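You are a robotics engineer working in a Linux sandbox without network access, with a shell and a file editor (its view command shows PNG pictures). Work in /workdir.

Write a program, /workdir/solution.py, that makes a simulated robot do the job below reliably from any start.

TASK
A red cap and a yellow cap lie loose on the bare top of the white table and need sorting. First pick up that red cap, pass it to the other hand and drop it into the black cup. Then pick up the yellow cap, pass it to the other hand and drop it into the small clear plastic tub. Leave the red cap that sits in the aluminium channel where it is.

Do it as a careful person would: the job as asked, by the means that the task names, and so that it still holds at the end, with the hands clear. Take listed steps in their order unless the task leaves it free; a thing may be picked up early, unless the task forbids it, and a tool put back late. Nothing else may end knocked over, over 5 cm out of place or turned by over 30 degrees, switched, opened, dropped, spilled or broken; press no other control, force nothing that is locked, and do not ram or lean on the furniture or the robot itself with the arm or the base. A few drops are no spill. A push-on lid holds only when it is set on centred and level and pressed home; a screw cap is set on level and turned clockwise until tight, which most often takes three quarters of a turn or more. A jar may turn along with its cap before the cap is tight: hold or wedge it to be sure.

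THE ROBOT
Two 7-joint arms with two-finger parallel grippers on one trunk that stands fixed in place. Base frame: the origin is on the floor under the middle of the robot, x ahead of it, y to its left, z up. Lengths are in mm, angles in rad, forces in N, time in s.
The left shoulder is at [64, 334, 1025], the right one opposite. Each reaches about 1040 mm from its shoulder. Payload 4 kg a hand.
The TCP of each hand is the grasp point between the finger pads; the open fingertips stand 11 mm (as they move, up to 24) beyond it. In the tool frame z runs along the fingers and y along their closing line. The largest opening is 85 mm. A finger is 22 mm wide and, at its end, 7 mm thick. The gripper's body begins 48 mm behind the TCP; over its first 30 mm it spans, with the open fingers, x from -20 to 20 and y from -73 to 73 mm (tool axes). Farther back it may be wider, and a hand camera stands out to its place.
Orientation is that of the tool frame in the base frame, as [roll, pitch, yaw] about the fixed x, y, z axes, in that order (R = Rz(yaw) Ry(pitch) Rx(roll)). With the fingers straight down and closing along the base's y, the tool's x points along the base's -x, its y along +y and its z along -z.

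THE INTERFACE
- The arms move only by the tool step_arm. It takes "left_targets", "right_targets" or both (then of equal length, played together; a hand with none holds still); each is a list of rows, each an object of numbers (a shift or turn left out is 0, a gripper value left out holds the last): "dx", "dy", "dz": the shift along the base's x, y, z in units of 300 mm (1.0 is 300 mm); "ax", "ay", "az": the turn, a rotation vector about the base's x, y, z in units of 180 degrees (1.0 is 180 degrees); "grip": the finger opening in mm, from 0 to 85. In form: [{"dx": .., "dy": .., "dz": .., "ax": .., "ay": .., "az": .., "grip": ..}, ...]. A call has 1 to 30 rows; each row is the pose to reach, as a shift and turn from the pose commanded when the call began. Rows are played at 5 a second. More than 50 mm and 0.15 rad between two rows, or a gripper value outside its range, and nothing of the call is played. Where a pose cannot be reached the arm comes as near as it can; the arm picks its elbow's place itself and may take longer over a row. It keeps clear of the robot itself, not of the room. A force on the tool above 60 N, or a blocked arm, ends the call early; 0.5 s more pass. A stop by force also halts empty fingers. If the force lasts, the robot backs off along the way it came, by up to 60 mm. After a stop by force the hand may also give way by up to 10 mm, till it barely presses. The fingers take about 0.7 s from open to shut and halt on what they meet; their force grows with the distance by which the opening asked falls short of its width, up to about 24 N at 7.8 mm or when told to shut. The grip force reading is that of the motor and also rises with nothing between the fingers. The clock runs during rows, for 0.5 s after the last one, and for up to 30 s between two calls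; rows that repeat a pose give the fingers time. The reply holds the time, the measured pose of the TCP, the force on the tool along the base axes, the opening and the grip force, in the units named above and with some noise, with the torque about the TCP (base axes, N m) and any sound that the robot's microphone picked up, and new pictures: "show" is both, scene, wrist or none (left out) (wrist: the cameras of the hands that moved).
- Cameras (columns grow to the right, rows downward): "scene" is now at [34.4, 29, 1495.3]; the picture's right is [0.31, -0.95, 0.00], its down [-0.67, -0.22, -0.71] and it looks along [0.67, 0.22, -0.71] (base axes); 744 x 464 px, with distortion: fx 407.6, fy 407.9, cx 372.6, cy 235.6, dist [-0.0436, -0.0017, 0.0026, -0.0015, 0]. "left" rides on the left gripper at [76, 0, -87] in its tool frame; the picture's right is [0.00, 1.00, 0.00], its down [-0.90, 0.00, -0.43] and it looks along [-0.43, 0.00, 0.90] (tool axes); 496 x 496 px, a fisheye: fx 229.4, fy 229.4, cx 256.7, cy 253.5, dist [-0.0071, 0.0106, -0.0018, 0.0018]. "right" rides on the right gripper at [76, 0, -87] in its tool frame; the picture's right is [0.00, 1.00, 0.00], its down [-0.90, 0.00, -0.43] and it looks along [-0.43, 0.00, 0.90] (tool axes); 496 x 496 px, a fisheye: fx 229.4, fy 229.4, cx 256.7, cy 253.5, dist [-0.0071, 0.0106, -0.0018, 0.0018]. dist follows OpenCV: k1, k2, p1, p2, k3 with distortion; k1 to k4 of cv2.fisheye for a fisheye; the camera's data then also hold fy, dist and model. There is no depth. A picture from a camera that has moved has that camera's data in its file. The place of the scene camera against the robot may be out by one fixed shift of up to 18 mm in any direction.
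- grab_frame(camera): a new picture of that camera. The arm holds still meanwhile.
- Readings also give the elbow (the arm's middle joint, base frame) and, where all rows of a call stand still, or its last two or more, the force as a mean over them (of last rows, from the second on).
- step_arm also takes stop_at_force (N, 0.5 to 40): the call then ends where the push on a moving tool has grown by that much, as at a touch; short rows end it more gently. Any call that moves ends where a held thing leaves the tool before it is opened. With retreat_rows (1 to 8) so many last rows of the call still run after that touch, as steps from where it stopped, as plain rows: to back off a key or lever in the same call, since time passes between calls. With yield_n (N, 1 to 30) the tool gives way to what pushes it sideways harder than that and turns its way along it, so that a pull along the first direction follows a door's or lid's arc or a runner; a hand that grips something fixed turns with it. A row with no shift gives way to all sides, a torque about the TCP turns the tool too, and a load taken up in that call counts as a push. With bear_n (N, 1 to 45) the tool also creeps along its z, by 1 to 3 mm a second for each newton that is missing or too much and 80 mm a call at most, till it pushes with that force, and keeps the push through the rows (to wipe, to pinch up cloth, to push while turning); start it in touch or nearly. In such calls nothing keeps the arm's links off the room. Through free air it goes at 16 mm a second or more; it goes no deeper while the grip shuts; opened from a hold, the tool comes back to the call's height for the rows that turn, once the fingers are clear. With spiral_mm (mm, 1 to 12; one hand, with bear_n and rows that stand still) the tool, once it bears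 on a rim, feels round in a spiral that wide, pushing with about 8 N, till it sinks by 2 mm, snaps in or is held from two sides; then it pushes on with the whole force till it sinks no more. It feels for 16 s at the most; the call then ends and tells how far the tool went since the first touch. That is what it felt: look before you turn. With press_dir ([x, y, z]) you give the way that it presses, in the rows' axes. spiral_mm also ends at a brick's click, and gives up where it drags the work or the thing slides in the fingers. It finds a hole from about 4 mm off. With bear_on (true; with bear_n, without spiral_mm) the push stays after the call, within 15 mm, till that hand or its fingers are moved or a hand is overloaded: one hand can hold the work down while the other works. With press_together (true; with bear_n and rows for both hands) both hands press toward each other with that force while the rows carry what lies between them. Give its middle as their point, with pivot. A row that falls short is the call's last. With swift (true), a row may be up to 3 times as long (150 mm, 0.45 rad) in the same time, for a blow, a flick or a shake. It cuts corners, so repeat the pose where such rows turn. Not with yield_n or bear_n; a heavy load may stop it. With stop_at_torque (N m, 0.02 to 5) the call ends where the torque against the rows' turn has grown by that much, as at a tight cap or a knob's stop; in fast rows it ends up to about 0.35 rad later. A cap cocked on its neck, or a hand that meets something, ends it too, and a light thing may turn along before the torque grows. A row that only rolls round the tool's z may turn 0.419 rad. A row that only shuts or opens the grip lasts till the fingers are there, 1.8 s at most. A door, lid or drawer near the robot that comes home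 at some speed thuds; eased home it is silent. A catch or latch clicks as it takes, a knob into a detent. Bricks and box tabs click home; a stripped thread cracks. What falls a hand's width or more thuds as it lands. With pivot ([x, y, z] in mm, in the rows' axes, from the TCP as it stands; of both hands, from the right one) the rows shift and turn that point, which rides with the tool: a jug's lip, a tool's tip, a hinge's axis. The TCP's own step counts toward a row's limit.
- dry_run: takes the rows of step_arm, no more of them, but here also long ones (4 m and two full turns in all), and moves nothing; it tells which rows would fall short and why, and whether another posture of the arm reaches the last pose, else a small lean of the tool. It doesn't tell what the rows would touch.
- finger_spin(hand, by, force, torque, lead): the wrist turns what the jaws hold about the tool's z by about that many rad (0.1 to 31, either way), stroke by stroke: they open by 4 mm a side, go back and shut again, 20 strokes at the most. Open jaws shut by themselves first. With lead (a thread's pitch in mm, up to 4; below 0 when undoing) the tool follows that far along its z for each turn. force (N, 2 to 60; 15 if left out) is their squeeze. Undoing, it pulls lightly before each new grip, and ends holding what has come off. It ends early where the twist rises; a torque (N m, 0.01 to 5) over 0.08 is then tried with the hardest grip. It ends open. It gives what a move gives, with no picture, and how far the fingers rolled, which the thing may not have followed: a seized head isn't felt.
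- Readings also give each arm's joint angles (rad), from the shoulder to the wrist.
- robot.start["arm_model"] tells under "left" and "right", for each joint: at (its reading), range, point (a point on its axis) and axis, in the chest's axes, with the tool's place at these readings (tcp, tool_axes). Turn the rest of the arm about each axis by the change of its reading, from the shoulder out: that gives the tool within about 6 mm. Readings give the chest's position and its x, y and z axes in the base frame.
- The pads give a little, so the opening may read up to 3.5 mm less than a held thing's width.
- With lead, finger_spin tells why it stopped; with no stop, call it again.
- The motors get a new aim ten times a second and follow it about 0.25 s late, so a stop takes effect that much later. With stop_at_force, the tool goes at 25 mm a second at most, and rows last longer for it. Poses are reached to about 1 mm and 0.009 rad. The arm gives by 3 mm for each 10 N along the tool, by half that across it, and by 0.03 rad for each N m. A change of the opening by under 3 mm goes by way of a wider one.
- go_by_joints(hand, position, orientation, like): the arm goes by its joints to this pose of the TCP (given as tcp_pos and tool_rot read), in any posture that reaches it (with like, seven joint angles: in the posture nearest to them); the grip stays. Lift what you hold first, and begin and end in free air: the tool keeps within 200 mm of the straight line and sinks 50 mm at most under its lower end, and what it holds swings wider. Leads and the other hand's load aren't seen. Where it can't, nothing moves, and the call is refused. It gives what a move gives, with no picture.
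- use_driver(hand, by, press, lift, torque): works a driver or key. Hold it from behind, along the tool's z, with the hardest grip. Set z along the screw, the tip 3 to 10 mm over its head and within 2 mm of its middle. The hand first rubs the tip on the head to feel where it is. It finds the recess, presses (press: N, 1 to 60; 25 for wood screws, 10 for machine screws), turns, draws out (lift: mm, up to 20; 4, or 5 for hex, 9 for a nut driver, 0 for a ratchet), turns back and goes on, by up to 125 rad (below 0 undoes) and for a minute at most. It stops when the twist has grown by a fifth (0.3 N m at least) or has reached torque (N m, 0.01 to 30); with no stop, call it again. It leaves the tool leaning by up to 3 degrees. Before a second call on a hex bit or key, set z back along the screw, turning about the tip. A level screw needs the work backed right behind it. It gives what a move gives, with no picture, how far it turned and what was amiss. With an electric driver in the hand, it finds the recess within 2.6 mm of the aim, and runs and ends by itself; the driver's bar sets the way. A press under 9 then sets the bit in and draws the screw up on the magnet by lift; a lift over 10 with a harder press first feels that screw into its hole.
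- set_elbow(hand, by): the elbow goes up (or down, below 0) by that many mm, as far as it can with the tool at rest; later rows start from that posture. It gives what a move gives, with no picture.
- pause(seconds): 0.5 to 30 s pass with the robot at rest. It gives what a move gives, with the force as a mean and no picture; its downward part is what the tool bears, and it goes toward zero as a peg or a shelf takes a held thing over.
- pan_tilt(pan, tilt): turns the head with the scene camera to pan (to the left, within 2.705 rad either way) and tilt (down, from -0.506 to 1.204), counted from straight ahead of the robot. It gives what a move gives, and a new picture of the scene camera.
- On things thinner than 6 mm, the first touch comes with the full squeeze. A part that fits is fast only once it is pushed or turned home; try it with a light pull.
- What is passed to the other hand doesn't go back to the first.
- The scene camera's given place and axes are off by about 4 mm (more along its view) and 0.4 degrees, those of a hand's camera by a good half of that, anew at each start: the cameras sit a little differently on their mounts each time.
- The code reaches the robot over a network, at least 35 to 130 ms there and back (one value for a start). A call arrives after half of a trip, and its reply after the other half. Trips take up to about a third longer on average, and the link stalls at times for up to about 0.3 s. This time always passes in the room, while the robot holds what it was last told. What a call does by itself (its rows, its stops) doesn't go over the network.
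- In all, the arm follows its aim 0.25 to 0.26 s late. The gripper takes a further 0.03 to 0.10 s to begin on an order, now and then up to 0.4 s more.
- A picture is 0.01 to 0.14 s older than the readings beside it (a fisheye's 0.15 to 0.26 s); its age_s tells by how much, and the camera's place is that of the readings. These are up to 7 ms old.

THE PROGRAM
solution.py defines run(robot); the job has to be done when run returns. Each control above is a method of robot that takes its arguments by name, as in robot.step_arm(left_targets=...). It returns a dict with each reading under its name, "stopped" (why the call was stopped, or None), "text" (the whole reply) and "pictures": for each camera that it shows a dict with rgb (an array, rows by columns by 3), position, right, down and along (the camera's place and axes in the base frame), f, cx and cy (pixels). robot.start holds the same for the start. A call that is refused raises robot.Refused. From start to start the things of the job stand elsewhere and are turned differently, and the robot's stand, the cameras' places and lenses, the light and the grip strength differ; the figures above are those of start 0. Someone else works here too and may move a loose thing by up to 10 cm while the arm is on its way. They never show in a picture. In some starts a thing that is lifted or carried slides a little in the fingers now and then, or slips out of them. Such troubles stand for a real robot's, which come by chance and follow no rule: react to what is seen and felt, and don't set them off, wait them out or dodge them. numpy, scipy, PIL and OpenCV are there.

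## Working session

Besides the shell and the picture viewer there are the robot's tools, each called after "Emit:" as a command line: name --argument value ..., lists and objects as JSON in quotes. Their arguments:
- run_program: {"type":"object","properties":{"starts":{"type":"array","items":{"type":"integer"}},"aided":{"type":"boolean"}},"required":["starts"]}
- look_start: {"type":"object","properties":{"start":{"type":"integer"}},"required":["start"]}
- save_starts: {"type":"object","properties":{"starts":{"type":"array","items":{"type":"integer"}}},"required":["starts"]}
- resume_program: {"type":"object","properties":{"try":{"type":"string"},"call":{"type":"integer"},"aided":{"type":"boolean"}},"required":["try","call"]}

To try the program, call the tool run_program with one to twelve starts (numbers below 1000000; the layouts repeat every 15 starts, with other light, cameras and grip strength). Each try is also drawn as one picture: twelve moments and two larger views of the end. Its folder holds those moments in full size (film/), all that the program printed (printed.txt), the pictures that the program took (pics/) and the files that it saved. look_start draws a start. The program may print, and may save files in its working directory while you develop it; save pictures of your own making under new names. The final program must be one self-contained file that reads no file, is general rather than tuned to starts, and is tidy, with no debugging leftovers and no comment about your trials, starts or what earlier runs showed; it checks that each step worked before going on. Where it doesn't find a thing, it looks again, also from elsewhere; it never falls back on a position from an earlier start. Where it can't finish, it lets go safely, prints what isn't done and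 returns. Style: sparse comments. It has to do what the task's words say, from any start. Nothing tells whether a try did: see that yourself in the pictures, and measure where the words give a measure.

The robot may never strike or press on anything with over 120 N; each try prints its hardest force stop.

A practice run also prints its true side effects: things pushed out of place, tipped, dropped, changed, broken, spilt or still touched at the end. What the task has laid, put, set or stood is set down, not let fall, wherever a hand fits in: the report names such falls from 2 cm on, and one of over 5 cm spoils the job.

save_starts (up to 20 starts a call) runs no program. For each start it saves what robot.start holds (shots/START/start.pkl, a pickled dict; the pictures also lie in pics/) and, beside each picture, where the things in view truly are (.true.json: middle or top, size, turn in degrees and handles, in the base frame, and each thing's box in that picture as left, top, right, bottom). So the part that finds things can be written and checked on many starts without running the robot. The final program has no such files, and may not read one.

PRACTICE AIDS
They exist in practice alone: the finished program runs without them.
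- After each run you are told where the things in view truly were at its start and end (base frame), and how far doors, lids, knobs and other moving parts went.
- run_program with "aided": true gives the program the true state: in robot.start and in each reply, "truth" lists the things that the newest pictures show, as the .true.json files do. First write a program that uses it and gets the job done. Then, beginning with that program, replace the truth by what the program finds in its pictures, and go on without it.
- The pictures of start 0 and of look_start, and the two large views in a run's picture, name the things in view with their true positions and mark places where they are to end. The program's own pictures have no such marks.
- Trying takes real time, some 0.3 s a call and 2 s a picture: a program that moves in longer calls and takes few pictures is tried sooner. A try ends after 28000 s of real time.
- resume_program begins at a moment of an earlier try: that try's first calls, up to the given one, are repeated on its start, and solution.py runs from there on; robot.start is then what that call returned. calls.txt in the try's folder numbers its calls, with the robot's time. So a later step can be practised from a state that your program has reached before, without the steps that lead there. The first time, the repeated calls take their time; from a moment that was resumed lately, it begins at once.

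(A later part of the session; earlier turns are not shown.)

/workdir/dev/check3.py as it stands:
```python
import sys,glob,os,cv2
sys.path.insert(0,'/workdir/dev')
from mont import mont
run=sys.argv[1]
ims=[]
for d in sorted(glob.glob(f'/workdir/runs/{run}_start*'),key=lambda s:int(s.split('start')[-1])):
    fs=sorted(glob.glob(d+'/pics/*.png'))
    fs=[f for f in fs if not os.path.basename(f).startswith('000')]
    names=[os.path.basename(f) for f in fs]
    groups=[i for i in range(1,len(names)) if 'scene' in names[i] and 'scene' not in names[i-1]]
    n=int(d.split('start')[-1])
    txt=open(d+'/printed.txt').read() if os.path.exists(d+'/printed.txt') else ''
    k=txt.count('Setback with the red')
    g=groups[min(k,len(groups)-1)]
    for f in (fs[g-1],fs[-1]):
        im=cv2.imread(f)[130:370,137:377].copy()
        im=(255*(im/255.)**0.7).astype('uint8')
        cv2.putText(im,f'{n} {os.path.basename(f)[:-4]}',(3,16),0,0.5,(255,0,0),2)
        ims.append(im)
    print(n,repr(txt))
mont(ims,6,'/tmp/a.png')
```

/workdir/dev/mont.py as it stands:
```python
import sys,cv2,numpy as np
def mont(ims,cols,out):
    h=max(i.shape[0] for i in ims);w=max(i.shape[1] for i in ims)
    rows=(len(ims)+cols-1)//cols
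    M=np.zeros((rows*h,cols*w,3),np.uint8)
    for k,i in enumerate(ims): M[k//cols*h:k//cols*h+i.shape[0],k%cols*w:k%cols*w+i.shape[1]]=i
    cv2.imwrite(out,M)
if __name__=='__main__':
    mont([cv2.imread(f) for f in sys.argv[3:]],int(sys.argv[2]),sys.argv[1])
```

Emit:
run_program --starts '[124,125,126,127,128,129,130,131,132,133,134,135]'

```text
start 124: the program ran to its end; ended at 279 s after 148 calls; force stops 0; side effects: none; picture: runs/026_start124/film.png
truly, at the start (base frame, mm): red plastic cap middle [633.0, 302.0, 855.0], turned -159.0 degrees; sorting cup middle [862.0, -202.0, 882.0], turned -23.0 degrees; yellow plastic cap middle [752.0, 191.0, 855.0], turned 13.0 degrees; spare parts box middle [680.0, 26.0, 880.0], turned -141.0 degrees
truly, at the end (base frame, mm): sorting cup middle [863.0, -202.0, 882.0], turned -23.0 degrees; yellow plastic cap middle [697.0, 108.0, 859.0], turned -2.0 degrees; spare parts box middle [677.0, 98.0, 880.0], turned -141.0 degrees
truly, parts that move: top left table drawer slides from 0 (shut) to 380 (open) mm: 0 at the start, 0 to 0 on the way, 0 at the end; pen release button slides from 0 (shut) to 2 (open) mm: -0 at the start, -0 to -0 on the way, -0 at the end; vacuum regulator knob turns from -60 (shut) to 60 (open) degrees: -0 at the start, -0 to -0 on the way, -0 at the end; top right table drawer slides from 0 (shut) to 380 (open) mm: 0 at the start, 0 to 0 on the way, 0 at the end
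Setback with the red cap: the cap slipped out of the fingers.
Setback with the red cap: the cap slipped out of the fingers.
Setback with the red cap: the cap slipped out of the fingers.

start 125: the program ran to its end; ended at 186 s after 101 calls; force stops 0; side effects: none; picture: runs/026_start125/film.png
truly, at the start (base frame, mm): red plastic cap middle [665.0, 297.0, 855.0], turned 175.0 degrees; sorting cup middle [799.0, -264.0, 882.0], turned 95.0 degrees; yellow plastic cap middle [604.0, 123.0, 855.0], turned -69.0 degrees; spare parts box middle [611.0, -69.0, 880.0], turned -122.0 degrees
truly, at the end (base frame, mm): sorting cup middle [799.0, -264.0, 882.0], turned 95.0 degrees; yellow plastic cap middle [610.0, -71.0, 859.0], turned -29.0 degrees; spare parts box middle [611.0, -69.0, 880.0], turned -122.0 degrees
truly, parts that move: top left table drawer slides from 0 (shut) to 380 (open) mm: 0 at the start, 0 to 0 on the way, 0 at the end; vacuum regulator knob turns from -60 (shut) to 60 (open) degrees: -0 at the start, -0 to -0 on the way, -0 at the end; top right table drawer slides from 0 (shut) to 380 (open) mm: 0 at the start, 0 to 0 on the way, 0 at the end
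Setback with the red cap: the cap slipped out of the fingers.

start 126: the program ran to its end; ended at 160 s after 81 calls; force stops 0; side effects: none; picture: runs/026_start126/film.png
truly, at the start (base frame, mm): red plastic cap middle [552.0, 411.0, 855.0], turned 34.0 degrees; sorting cup middle [762.0, -261.0, 882.0], turned 156.0 degrees; yellow plastic cap middle [689.0, 126.0, 855.0], turned 80.0 degrees; spare parts box middle [603.0, 128.0, 880.0], turned 90.0 degrees; clear tape strip middle [757.0, 62.0, 850.0], turned -90.0 degrees
truly, at the end (base frame, mm): sorting cup middle [762.0, -261.0, 882.0], turned 156.0 degrees; yellow plastic cap middle [599.0, 113.0, 859.0], turned 158.0 degrees; spare parts box middle [603.0, 128.0, 880.0], turned 90.0 degrees; sensor cable middle [670.0, -643.0, 838.0]
truly, parts that move: top left table drawer slides from 0 (shut) to 380 (open) mm: 0 at the start, 0 to 0 on the way, 0 at the end; vacuum regulator knob turns from -60 (shut) to 60 (open) degrees: -0 at the start, -0 to -0 on the way, -0 at the end; top right table drawer slides from 0 (shut) to 380 (open) mm: 0 at the start, 0 to 0 on the way, 0 at the end; pen release button slides from 0 (shut) to 2 (open) mm: -0 at the start, -0 to -0 on the way, -0 at the end

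start 127: the program ran to its end; ended at 164 s after 86 calls; force stops 0; side effects: none; picture: runs/026_start127/film.png
truly, at the start (base frame, mm): red plastic cap middle [707.0, 274.0, 855.0], turned -88.0 degrees; sorting cup middle [742.0, -332.0, 882.0], turned 15.0 degrees; yellow plastic cap middle [519.0, 157.0, 855.0], turned -127.0 degrees; spare parts box middle [625.0, 0.0, 880.0], turned 179.0 degrees
truly, at the end (base frame, mm): red plastic cap middle [743.0, -332.0, 859.0], turned 12.0 degrees; sorting cup middle [742.0, -332.0, 882.0], turned 15.0 degrees; yellow plastic cap middle [628.0, 0.0, 859.0], turned 84.0 degrees; spare parts box middle [625.0, 0.0, 880.0], turned 179.0 degrees
truly, parts that move: top left table drawer slides from 0 (shut) to 380 (open) mm: 0 at the start, 0 to 0 on the way, 0 at the end; pen release button slides from 0 (shut) to 2 (open) mm: -0 at the start, -0 to -0 on the way, -0 at the end; top right table drawer slides from 0 (shut) to 380 (open) mm: 0 at the start, 0 to 0 on the way, 0 at the end

start 128: the program ran to its end; ended at 165 s after 90 calls; force stops 0; side effects: none; picture: runs/026_start128/film.png
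truly, at the start (base frame, mm): red plastic cap middle [694.0, 79.0, 855.0], turned -175.0 degrees; sorting cup middle [736.0, -202.0, 882.0], turned -133.0 degrees; yellow plastic cap middle [521.0, -17.0, 855.0], turned -134.0 degrees; spare parts box middle [583.0, 116.0, 880.0], turned 90.0 degrees
truly, at the end (base frame, mm): sorting cup middle [736.0, -202.0, 882.0], turned -133.0 degrees; yellow plastic cap middle [571.0, 115.0, 859.0], turned -81.0 degrees; spare parts box middle [583.0, 116.0, 880.0], turned 90.0 degrees; sensor cable middle [670.0, -643.0, 838.0]
truly, parts that move: pen release button slides from 0 (shut) to 2 (open) mm: -0 at the start, -0 to -0 on the way, -0 at the end; vacuum regulator knob turns from -60 (shut) to 60 (open) degrees: -0 at the start, -0 to -0 on the way, -0 at the end; top right table drawer slides from 0 (shut) to 380 (open) mm: 0 at the start, 0 to 0 on the way, 0 at the end

start 129: the program ran to its end; ended at 280 s after 145 calls; force stops 0; side effects: none; picture: runs/026_start129/film.png
truly, at the start (base frame, mm): red plastic cap middle [634.0, 399.0, 855.0], turned -29.0 degrees; sorting cup middle [816.0, -186.0, 882.0], turned -63.0 degrees; yellow plastic cap middle [749.0, 232.0, 855.0], turned -130.0 degrees; spare parts box middle [631.0, -122.0, 880.0], turned 30.0 degrees; red plastic cap middle [766.0, 468.0, 857.0], turned -89.0 degrees
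truly, at the end (base frame, mm): sorting cup middle [816.0, -186.0, 882.0], turned -63.0 degrees; yellow plastic cap middle [631.0, -107.0, 859.0], turned -5.0 degrees; spare parts box middle [632.0, -123.0, 880.0], turned 29.0 degrees; sensor cable middle [670.0, -643.0, 838.0]
truly, parts that move: top left table drawer slides from 0 (shut) to 380 (open) mm: 0 at the start, 0 to 0 on the way, 0 at the end; pen release button slides from 0 (shut) to 2 (open) mm: -0 at the start, -0 to -0 on the way, -0 at the end; vacuum regulator knob turns from -60 (shut) to 60 (open) degrees: -0 at the start, -0 to -0 on the way, -0 at the end; top right table drawer slides from 0 (shut) to 380 (open) mm: 0 at the start, 0 to 0 on the way, 0 at the end
Setback with the yellow cap: the cap slipped out of the fingers.
Setback with the yellow cap: the fingers did not close on the cap's edges.
Setback with the yellow cap: the fingers did not close on the cap's edges.

start 130: the program ran to its end; ended at 154 s after 79 calls; force stops 0; side effects: none; picture: runs/026_start130/film.png
truly, at the start (base frame, mm): red plastic cap middle [742.0, 135.0, 855.0], turned 168.0 degrees; sorting cup middle [763.0, -306.0, 882.0], turned -46.0 degrees; yellow plastic cap middle [591.0, 265.0, 855.0], turned -46.0 degrees; spare parts box middle [553.0, -234.0, 880.0], turned 110.0 degrees
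truly, at the end (base frame, mm): red plastic cap middle [767.0, -308.0, 859.0], turned 90.0 degrees; sorting cup middle [763.0, -306.0, 882.0], turned -46.0 degrees; yellow plastic cap middle [557.0, -231.0, 859.0], turned 21.0 degrees; spare parts box middle [553.0, -234.0, 880.0], turned 110.0 degrees
truly, parts that move: pen release button slides from 0 (shut) to 2 (open) mm: -0 at the start, -0 to -0 on the way, -0 at the end; top left table drawer slides from 0 (shut) to 380 (open) mm: 0 at the start, 0 to 0 on the way, 0 at the end; vacuum regulator knob turns from -60 (shut) to 60 (open) degrees: -0 at the start, -0 to -0 on the way, -0 at the end; top right table drawer slides from 0 (shut) to 380 (open) mm: 0 at the start, 0 to 0 on the way, 0 at the end

start 131: the program ran to its end; ended at 158 s after 81 calls; force stops 0; side effects: none; picture: runs/026_start131/film.png
truly, at the start (base frame, mm): red plastic cap middle [604.0, 271.0, 855.0], turned -122.0 degrees; sorting cup middle [820.0, -198.0, 882.0], turned -44.0 degrees; yellow plastic cap middle [720.0, 305.0, 855.0], turned 57.0 degrees; spare parts box middle [604.0, 6.0, 880.0], turned -112.0 degrees
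truly, at the end (base frame, mm): sorting cup middle [820.0, -198.0, 882.0], turned -44.0 degrees; yellow plastic cap middle [602.0, 7.0, 859.0], turned 155.0 degrees; spare parts box middle [604.0, 6.0, 880.0], turned -112.0 degrees
truly, parts that move: top left table drawer slides from 0 (shut) to 380 (open) mm: 0 at the start, 0 to 0 on the way, 0 at the end; vacuum regulator knob turns from -60 (shut) to 60 (open) degrees: -0 at the start, -0 to -0 on the way, -0 at the end; top right table drawer slides from 0 (shut) to 380 (open) mm: 0 at the start, 0 to 0 on the way, 0 at the end; pen release button slides from 0 (shut) to 2 (open) mm: -0 at the start, -0 to -0 on the way, -0 at the end

start 132: the program ran to its end; ended at 160 s after 86 calls; force stops 0; side effects: none; picture: runs/026_start132/film.png
truly, at the start (base frame, mm): red plastic cap middle [581.0, 121.0, 855.0], turned 158.0 degrees; sorting cup middle [817.0, -278.0, 882.0], turned 137.0 degrees; yellow plastic cap middle [606.0, 238.0, 855.0], turned 163.0 degrees; spare parts box middle [582.0, -6.0, 880.0], turned -40.0 degrees
truly, at the end (base frame, mm): sorting cup middle [817.0, -278.0, 882.0], turned 137.0 degrees; yellow plastic cap middle [582.0, -6.0, 859.0], turned 151.0 degrees; spare parts box middle [582.0, -6.0, 880.0], turned -40.0 degrees; sensor cable middle [670.0, -643.0, 838.0]
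truly, parts that move: vacuum regulator knob turns from -60 (shut) to 60 (open) degrees: -0 at the start, -0 to -0 on the way, -0 at the end; top right table drawer slides from 0 (shut) to 380 (open) mm: 0 at the start, 0 to 0 on the way, 0 at the end; top left table drawer slides from 0 (shut) to 380 (open) mm: 0 at the start, 0 to 0 on the way, 0 at the end

start 133: the program ran to its end; ended at 160 s after 88 calls; force stops 0; side effects: yellow cap on the floor; yellow cap was dropped, not set down; picture: runs/026_start133/film.png
truly, at the start (base frame, mm): red plastic cap middle [530.0, 325.0, 855.0], turned 112.0 degrees; sorting cup middle [737.0, -253.0, 882.0], turned -135.0 degrees; yellow plastic cap middle [496.0, 5.0, 858.0], turned -142.0 degrees; spare parts box middle [585.0, -137.0, 880.0], turned -4.0 degrees
truly, at the end (base frame, mm): red plastic cap middle [741.0, -247.0, 859.0], turned -179.0 degrees; sorting cup middle [737.0, -253.0, 882.0], turned -135.0 degrees; yellow plastic cap middle [342.0, -208.0, 5.0], turned -96.0 degrees; spare parts box middle [585.0, -137.0, 880.0], turned -4.0 degrees
truly, parts that move: top left table drawer slides from 0 (shut) to 380 (open) mm: 0 at the start, 0 to 0 on the way, 0 at the end; vacuum regulator knob turns from -60 (shut) to 60 (open) degrees: -0 at the start, -0 to -0 on the way, -0 at the end; top right table drawer slides from 0 (shut) to 380 (open) mm: 0 at the start, 0 to 0 on the way, 0 at the end; pen release button slides from 0 (shut) to 2 (open) mm: -0 at the start, -0 to -0 on the way, -0 at the end
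Setback with the yellow cap: the cap slipped out of the fingers.
Stopping: the yellow cap is not to be found on the table.
Not done: the yellow cap has not been passed over and dropped into the clear tub.

start 134: the program ran to its end; ended at 205 s after 104 calls; force stops 0; side effects: none; picture: runs/026_start134/film.png
truly, at the start (base frame, mm): red plastic cap middle [645.0, 261.0, 855.0], turned 55.0 degrees; sorting cup middle [851.0, -224.0, 882.0], turned -57.0 degrees; yellow plastic cap middle [614.0, -36.0, 855.0], turned -114.0 degrees; spare parts box middle [671.0, -225.0, 880.0], turned -66.0 degrees
truly, at the end (base frame, mm): sorting cup middle [851.0, -224.0, 882.0], turned -57.0 degrees; yellow plastic cap middle [674.0, -227.0, 859.0], turned 23.0 degrees; spare parts box middle [671.0, -225.0, 880.0], turned -66.0 degrees
truly, parts that move: top left table drawer slides from 0 (shut) to 380 (open) mm: 0 at the start, 0 to 0 on the way, 0 at the end; vacuum regulator knob turns from -60 (shut) to 60 (open) degrees: -0 at the start, -0 to -0 on the way, -0 at the end; top right table drawer slides from 0 (shut) to 380 (open) mm: 0 at the start, 0 to 0 on the way, 0 at the end
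Setback with the yellow cap: the cap slipped out of the fingers.

start 135: the program ran to its end; ended at 222 s after 121 calls; force stops 0; side effects: none; picture: runs/026_start135/film.png
truly, at the start (base frame, mm): red plastic cap middle [661.0, 419.0, 855.0], turned -152.0 degrees; sorting cup middle [765.0, -143.0, 882.0], turned -29.0 degrees; yellow plastic cap middle [515.0, 161.0, 855.0], turned -170.0 degrees; spare parts box middle [612.0, -3.0, 880.0], turned -19.0 degrees
truly, at the end (base frame, mm): sorting cup middle [765.0, -143.0, 882.0], turned -29.0 degrees; yellow plastic cap middle [631.0, -11.0, 859.0], turned -132.0 degrees; spare parts box middle [612.0, -3.0, 880.0], turned -19.0 degrees; sensor cable middle [670.0, -593.0, 838.0]
truly, parts that move: top left table drawer slides from 0 (shut) to 380 (open) mm: 0 at the start, 0 to 0 on the way, 0 at the end; pen release button slides from 0 (shut) to 2 (open) mm: -0 at the start, -0 to -0 on the way, -0 at the end; vacuum regulator knob turns from -60 (shut) to 60 (open) degrees: -0 at the start, -0 to -0 on the way, -0 at the end; top right table drawer slides from 0 (shut) to 380 (open) mm: 0 at the start, 0 to 0 on the way, 0 at the end
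Setback with the red cap: the cap slipped out of the fingers.
Setback with the yellow cap: the cap slipped out of the fingers.
```

```bash
cd /workdir; python3 dev/check3.py 025 >/dev/null; cp /tmp/a.png /tmp/b.png;  python3 dev/check3.py 026 >/dev/null; sed -n 42,72p runs/026_start133/calls.txt | paste -sd';'; ls runs/026_start133/pics/*.png | xargs -n1 basename | paste -sd' '; ls runs/026_start129/pics/*.png | xargs -n1 basename | paste -sd' '
```

```text
42 86.8 s step_arm;43 87.8 s pan_tilt;44 87.9 s grab_frame;45 92.1 s step_arm;46 95.2 s step_arm;47 95.3 s grab_frame;48 97.0 s step_arm;49 98.9 s step_arm;50 99.0 s grab_frame;51 100.9 s step_arm;52 100.9 s grab_frame;53 104.3 s step_arm;54 104.4 s grab_frame;55 105.4 s step_arm;56 108.1 s step_arm;57 109.3 s step_arm;58 110.9 s step_arm;59 113.0 s step_arm;60 114.4 s step_arm;61 116.2 s step_arm;62 120.6 s step_arm;63 121.6 s pan_tilt;64 121.7 s grab_frame;65 123.9 s pan_tilt;66 123.9 s grab_frame;67 126.4 s pan_tilt;68 126.4 s grab_frame;69 128.5 s pan_tilt;70 128.6 s grab_frame;71 131.7 s step_arm;72 131.7 s grab_frame
000_left.png 000_right.png 000_scene.png 007_scene.png 008_scene.png 010_left.png 013_left.png 015_left.png 029_right.png 043_right.png 045_right.png 053_right.png 055_scene.png 056_scene.png 060_left.png 063_left.png 066_left.png 068_left.png 080_scene.png 081_scene.png 082_scene.png 083_scene.png 084_scene.png 085_scene.png 086_scene.png 087_scene.png 089_left.png 091_left.png 094_left.png 096_left.png 100_right.png 102_right.png 104_right.png 107_right.png
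000_left.png 000_right.png 000_scene.png 006_scene.png 007_scene.png 009_left.png 013_left.png 016_left.png 029_right.png 043_right.png 045_right.png 051_right.png 054_scene.png 055_scene.png 057_left.png 060_left.png 062_left.png 074_right.png 089_scene.png 090_scene.png 095_right.png 097_right.png 100_right.png 116_scene.png 117_scene.png 120_right.png 122_right.png 126_right.png 139_scene.png 140_scene.png 143_right.png 145_right.png 149_right.png 153_right.png 155_right.png 163_right.png 165_right.png 172_right.png
```

View /tmp/b.png

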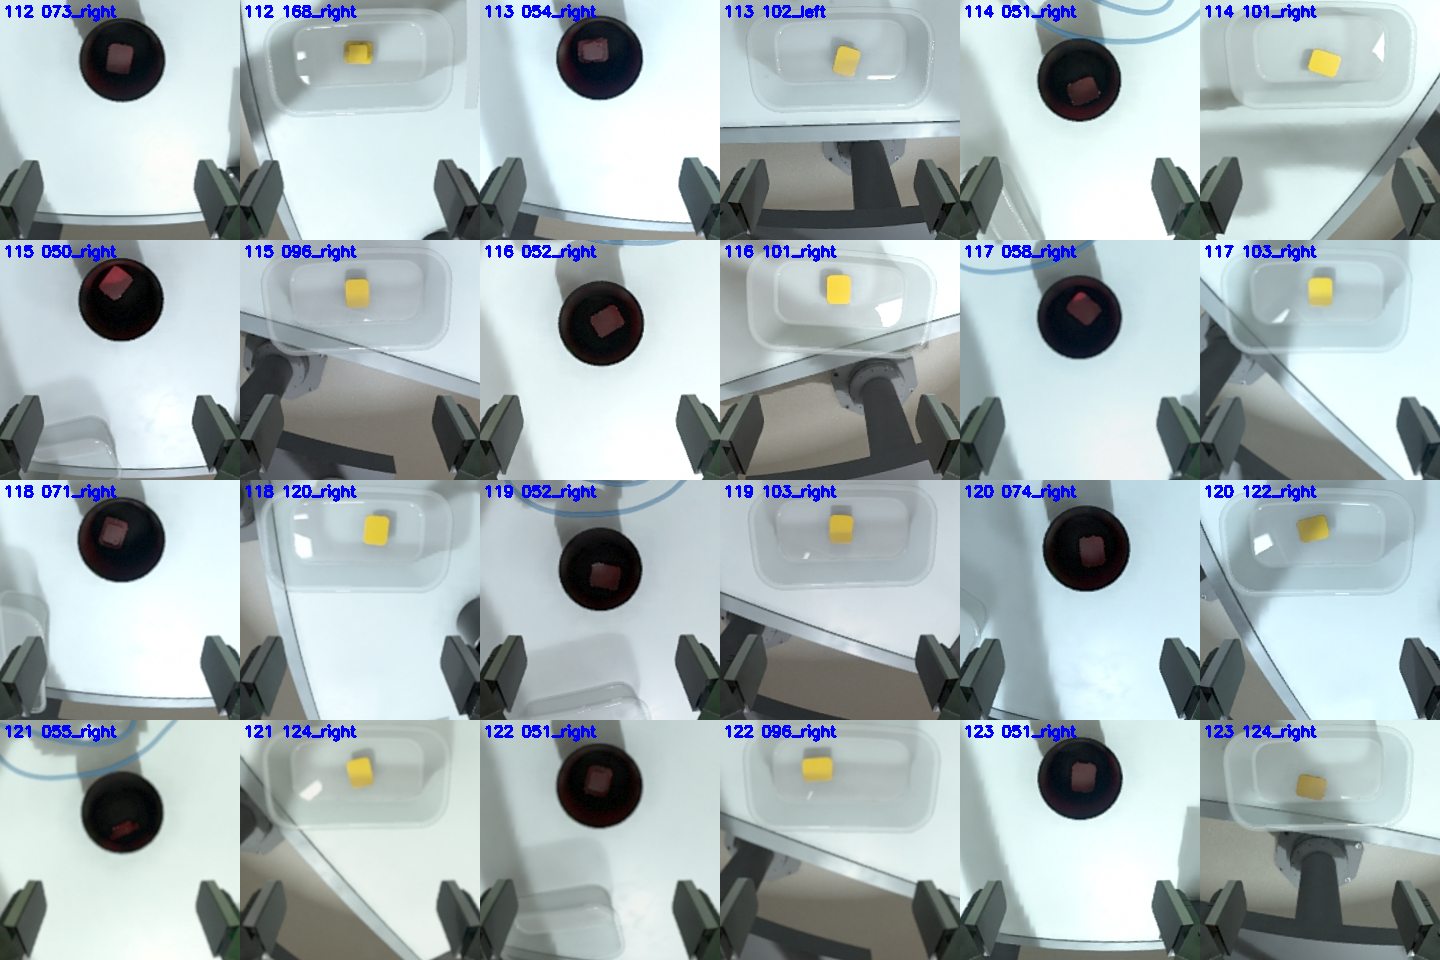

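View /tmp/a.png

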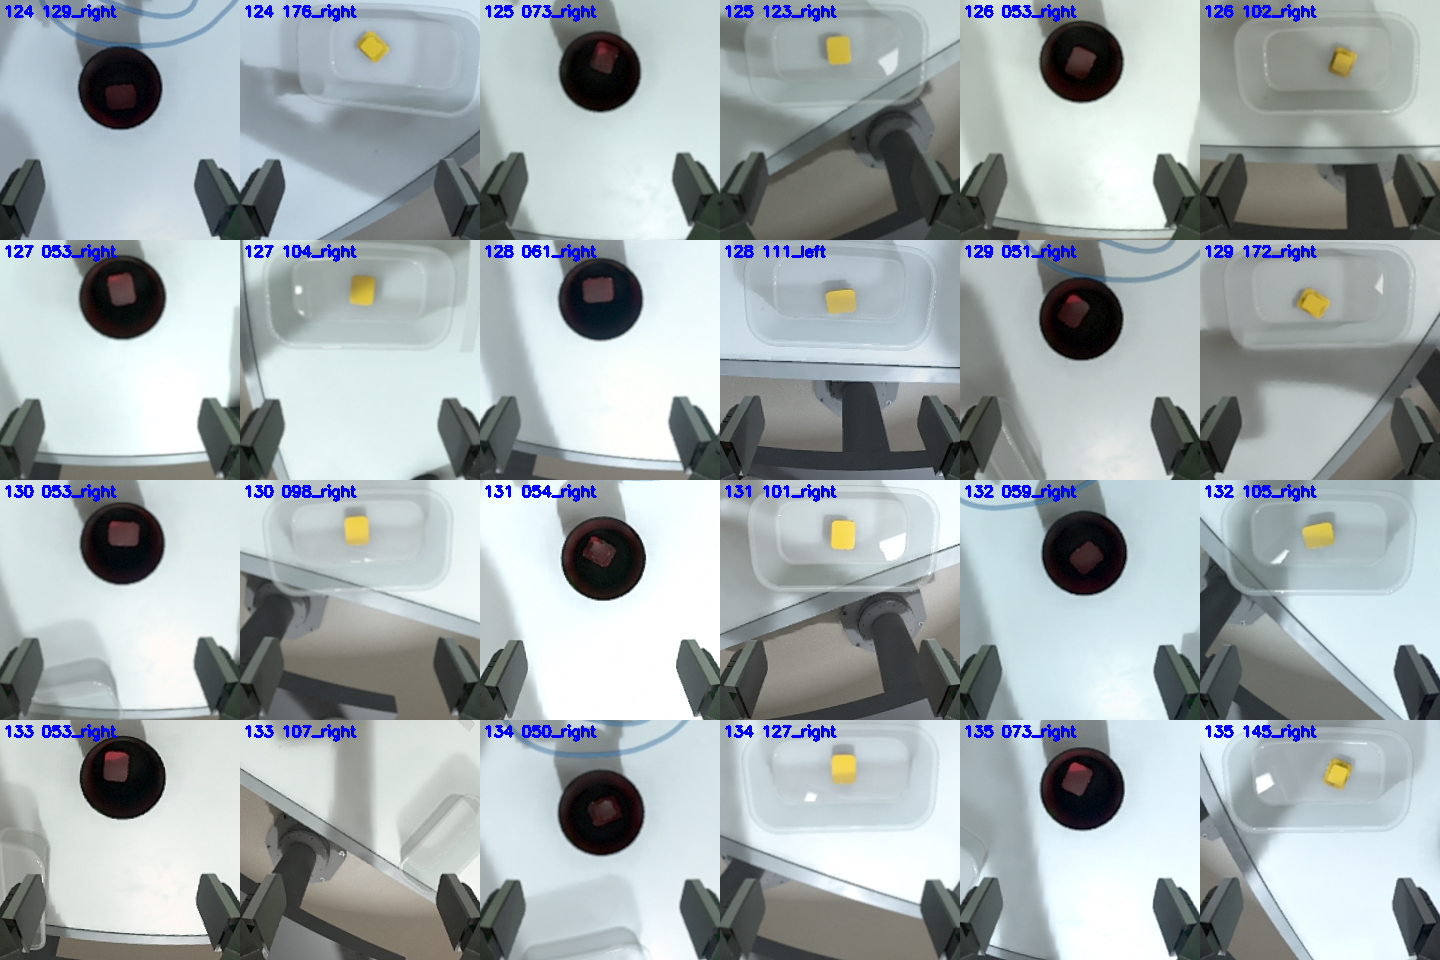

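View /workdir/runs/026_start133/film.png

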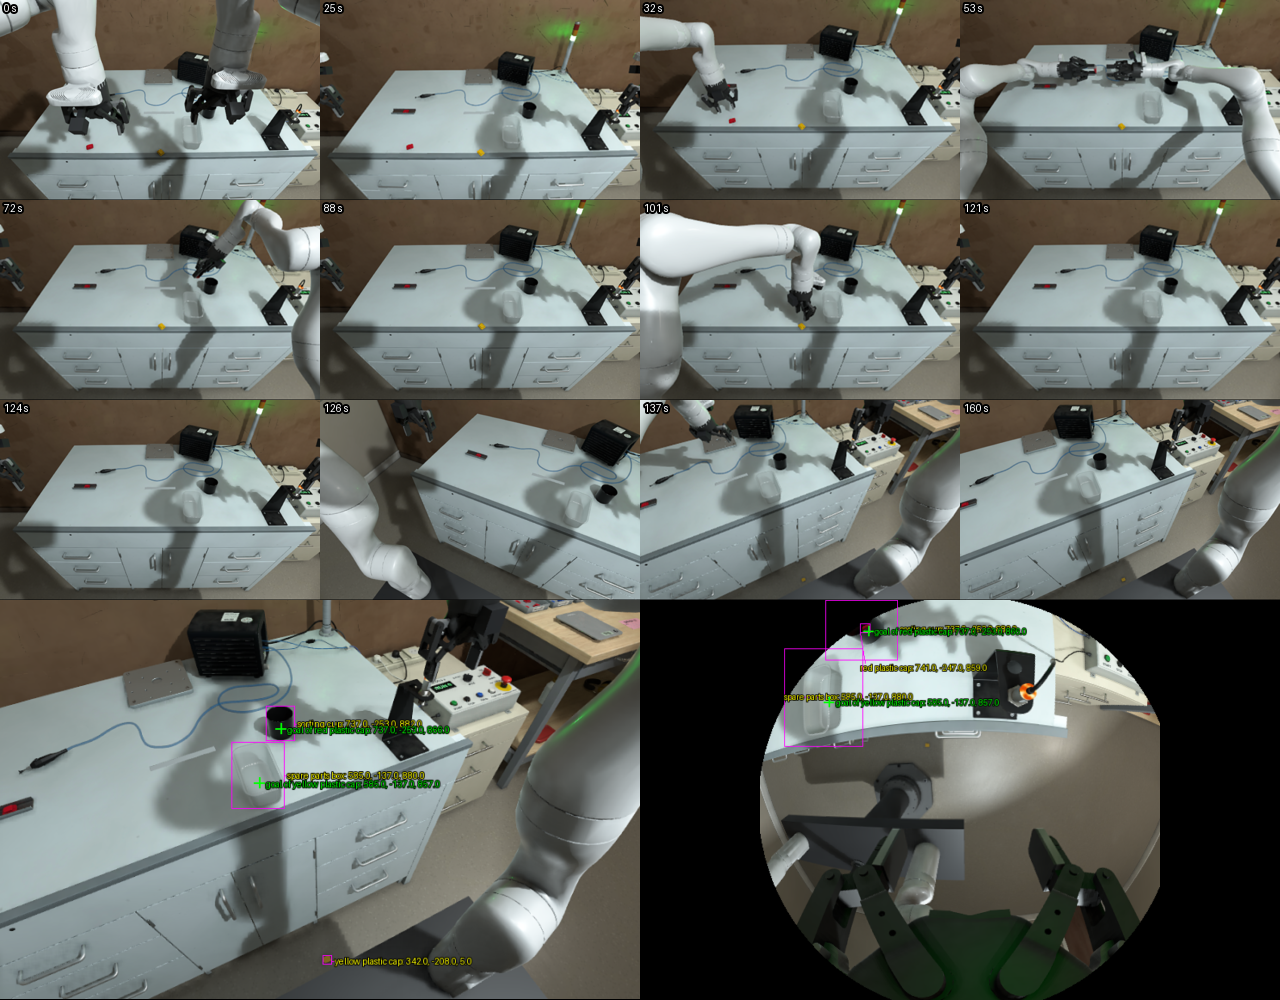

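```bash
cd /workdir && cat dev/build.sh && cat dev/part1.py dev/part2.py | diff - solution.py | head -20; wc -l solution.py; grep -n "open(\|pickle\|truth\|imwrite\|np.save\|np.load" solution.py; grep -n "#" solution.py | head -60; ls runs | tail -5
```

```text
#!/bin/sh
cd /workdir
if [ "$1" = final ]; then cat dev/part1.py dev/part2.py > solution.py
else cat dev/part1.py dev/part2.py dev/wrap.py $1 > solution.py; fi
python3 -m py_compile solution.py
866 solution.py
19:AREA = (430.0, 1100.0, -520.0, 750.0)  # ranges of x and y that are searched
20:FRONT = 640.0  # the table's front edge may be in the fingers' way up to this x
22:DEPTH = {"cup": 0.0, "tub": 35.0}  # how far the fingers dip in before they open
23:CAP = (15.0, 12.0, 4.0)  # half length, half width, corner radius
31:SLANT = 1.7  # a cap is placed only within this many camera heights of the spot under the camera
33:# A cap's outline from above, its height and the misfit allowed at each of the tints.
41:WRIST = 310.0  # from the TCP back to the wrist's centre
42:REACH = 724.0  # from the shoulder to the wrist's centre
43:CLEAR = 80.0  # fingertips this far above the table pass over the cup and the tub
45:EMPTY = 4.0  # below this opening the fingers hold nothing
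46:ACROSS = (17.0, 37.0)  # openings at which the fingers hold a cap by its edges
312:# Each container's finder, with the least score that counts from the head's camera and from a hand's.
630:                back += 35  # lest the held cap hide the near rim
637:        self.glances.append(self.glances.pop(0))  # the head will begin its next search in another direction
026_start131
026_start132
026_start133
026_start134
026_start135
```

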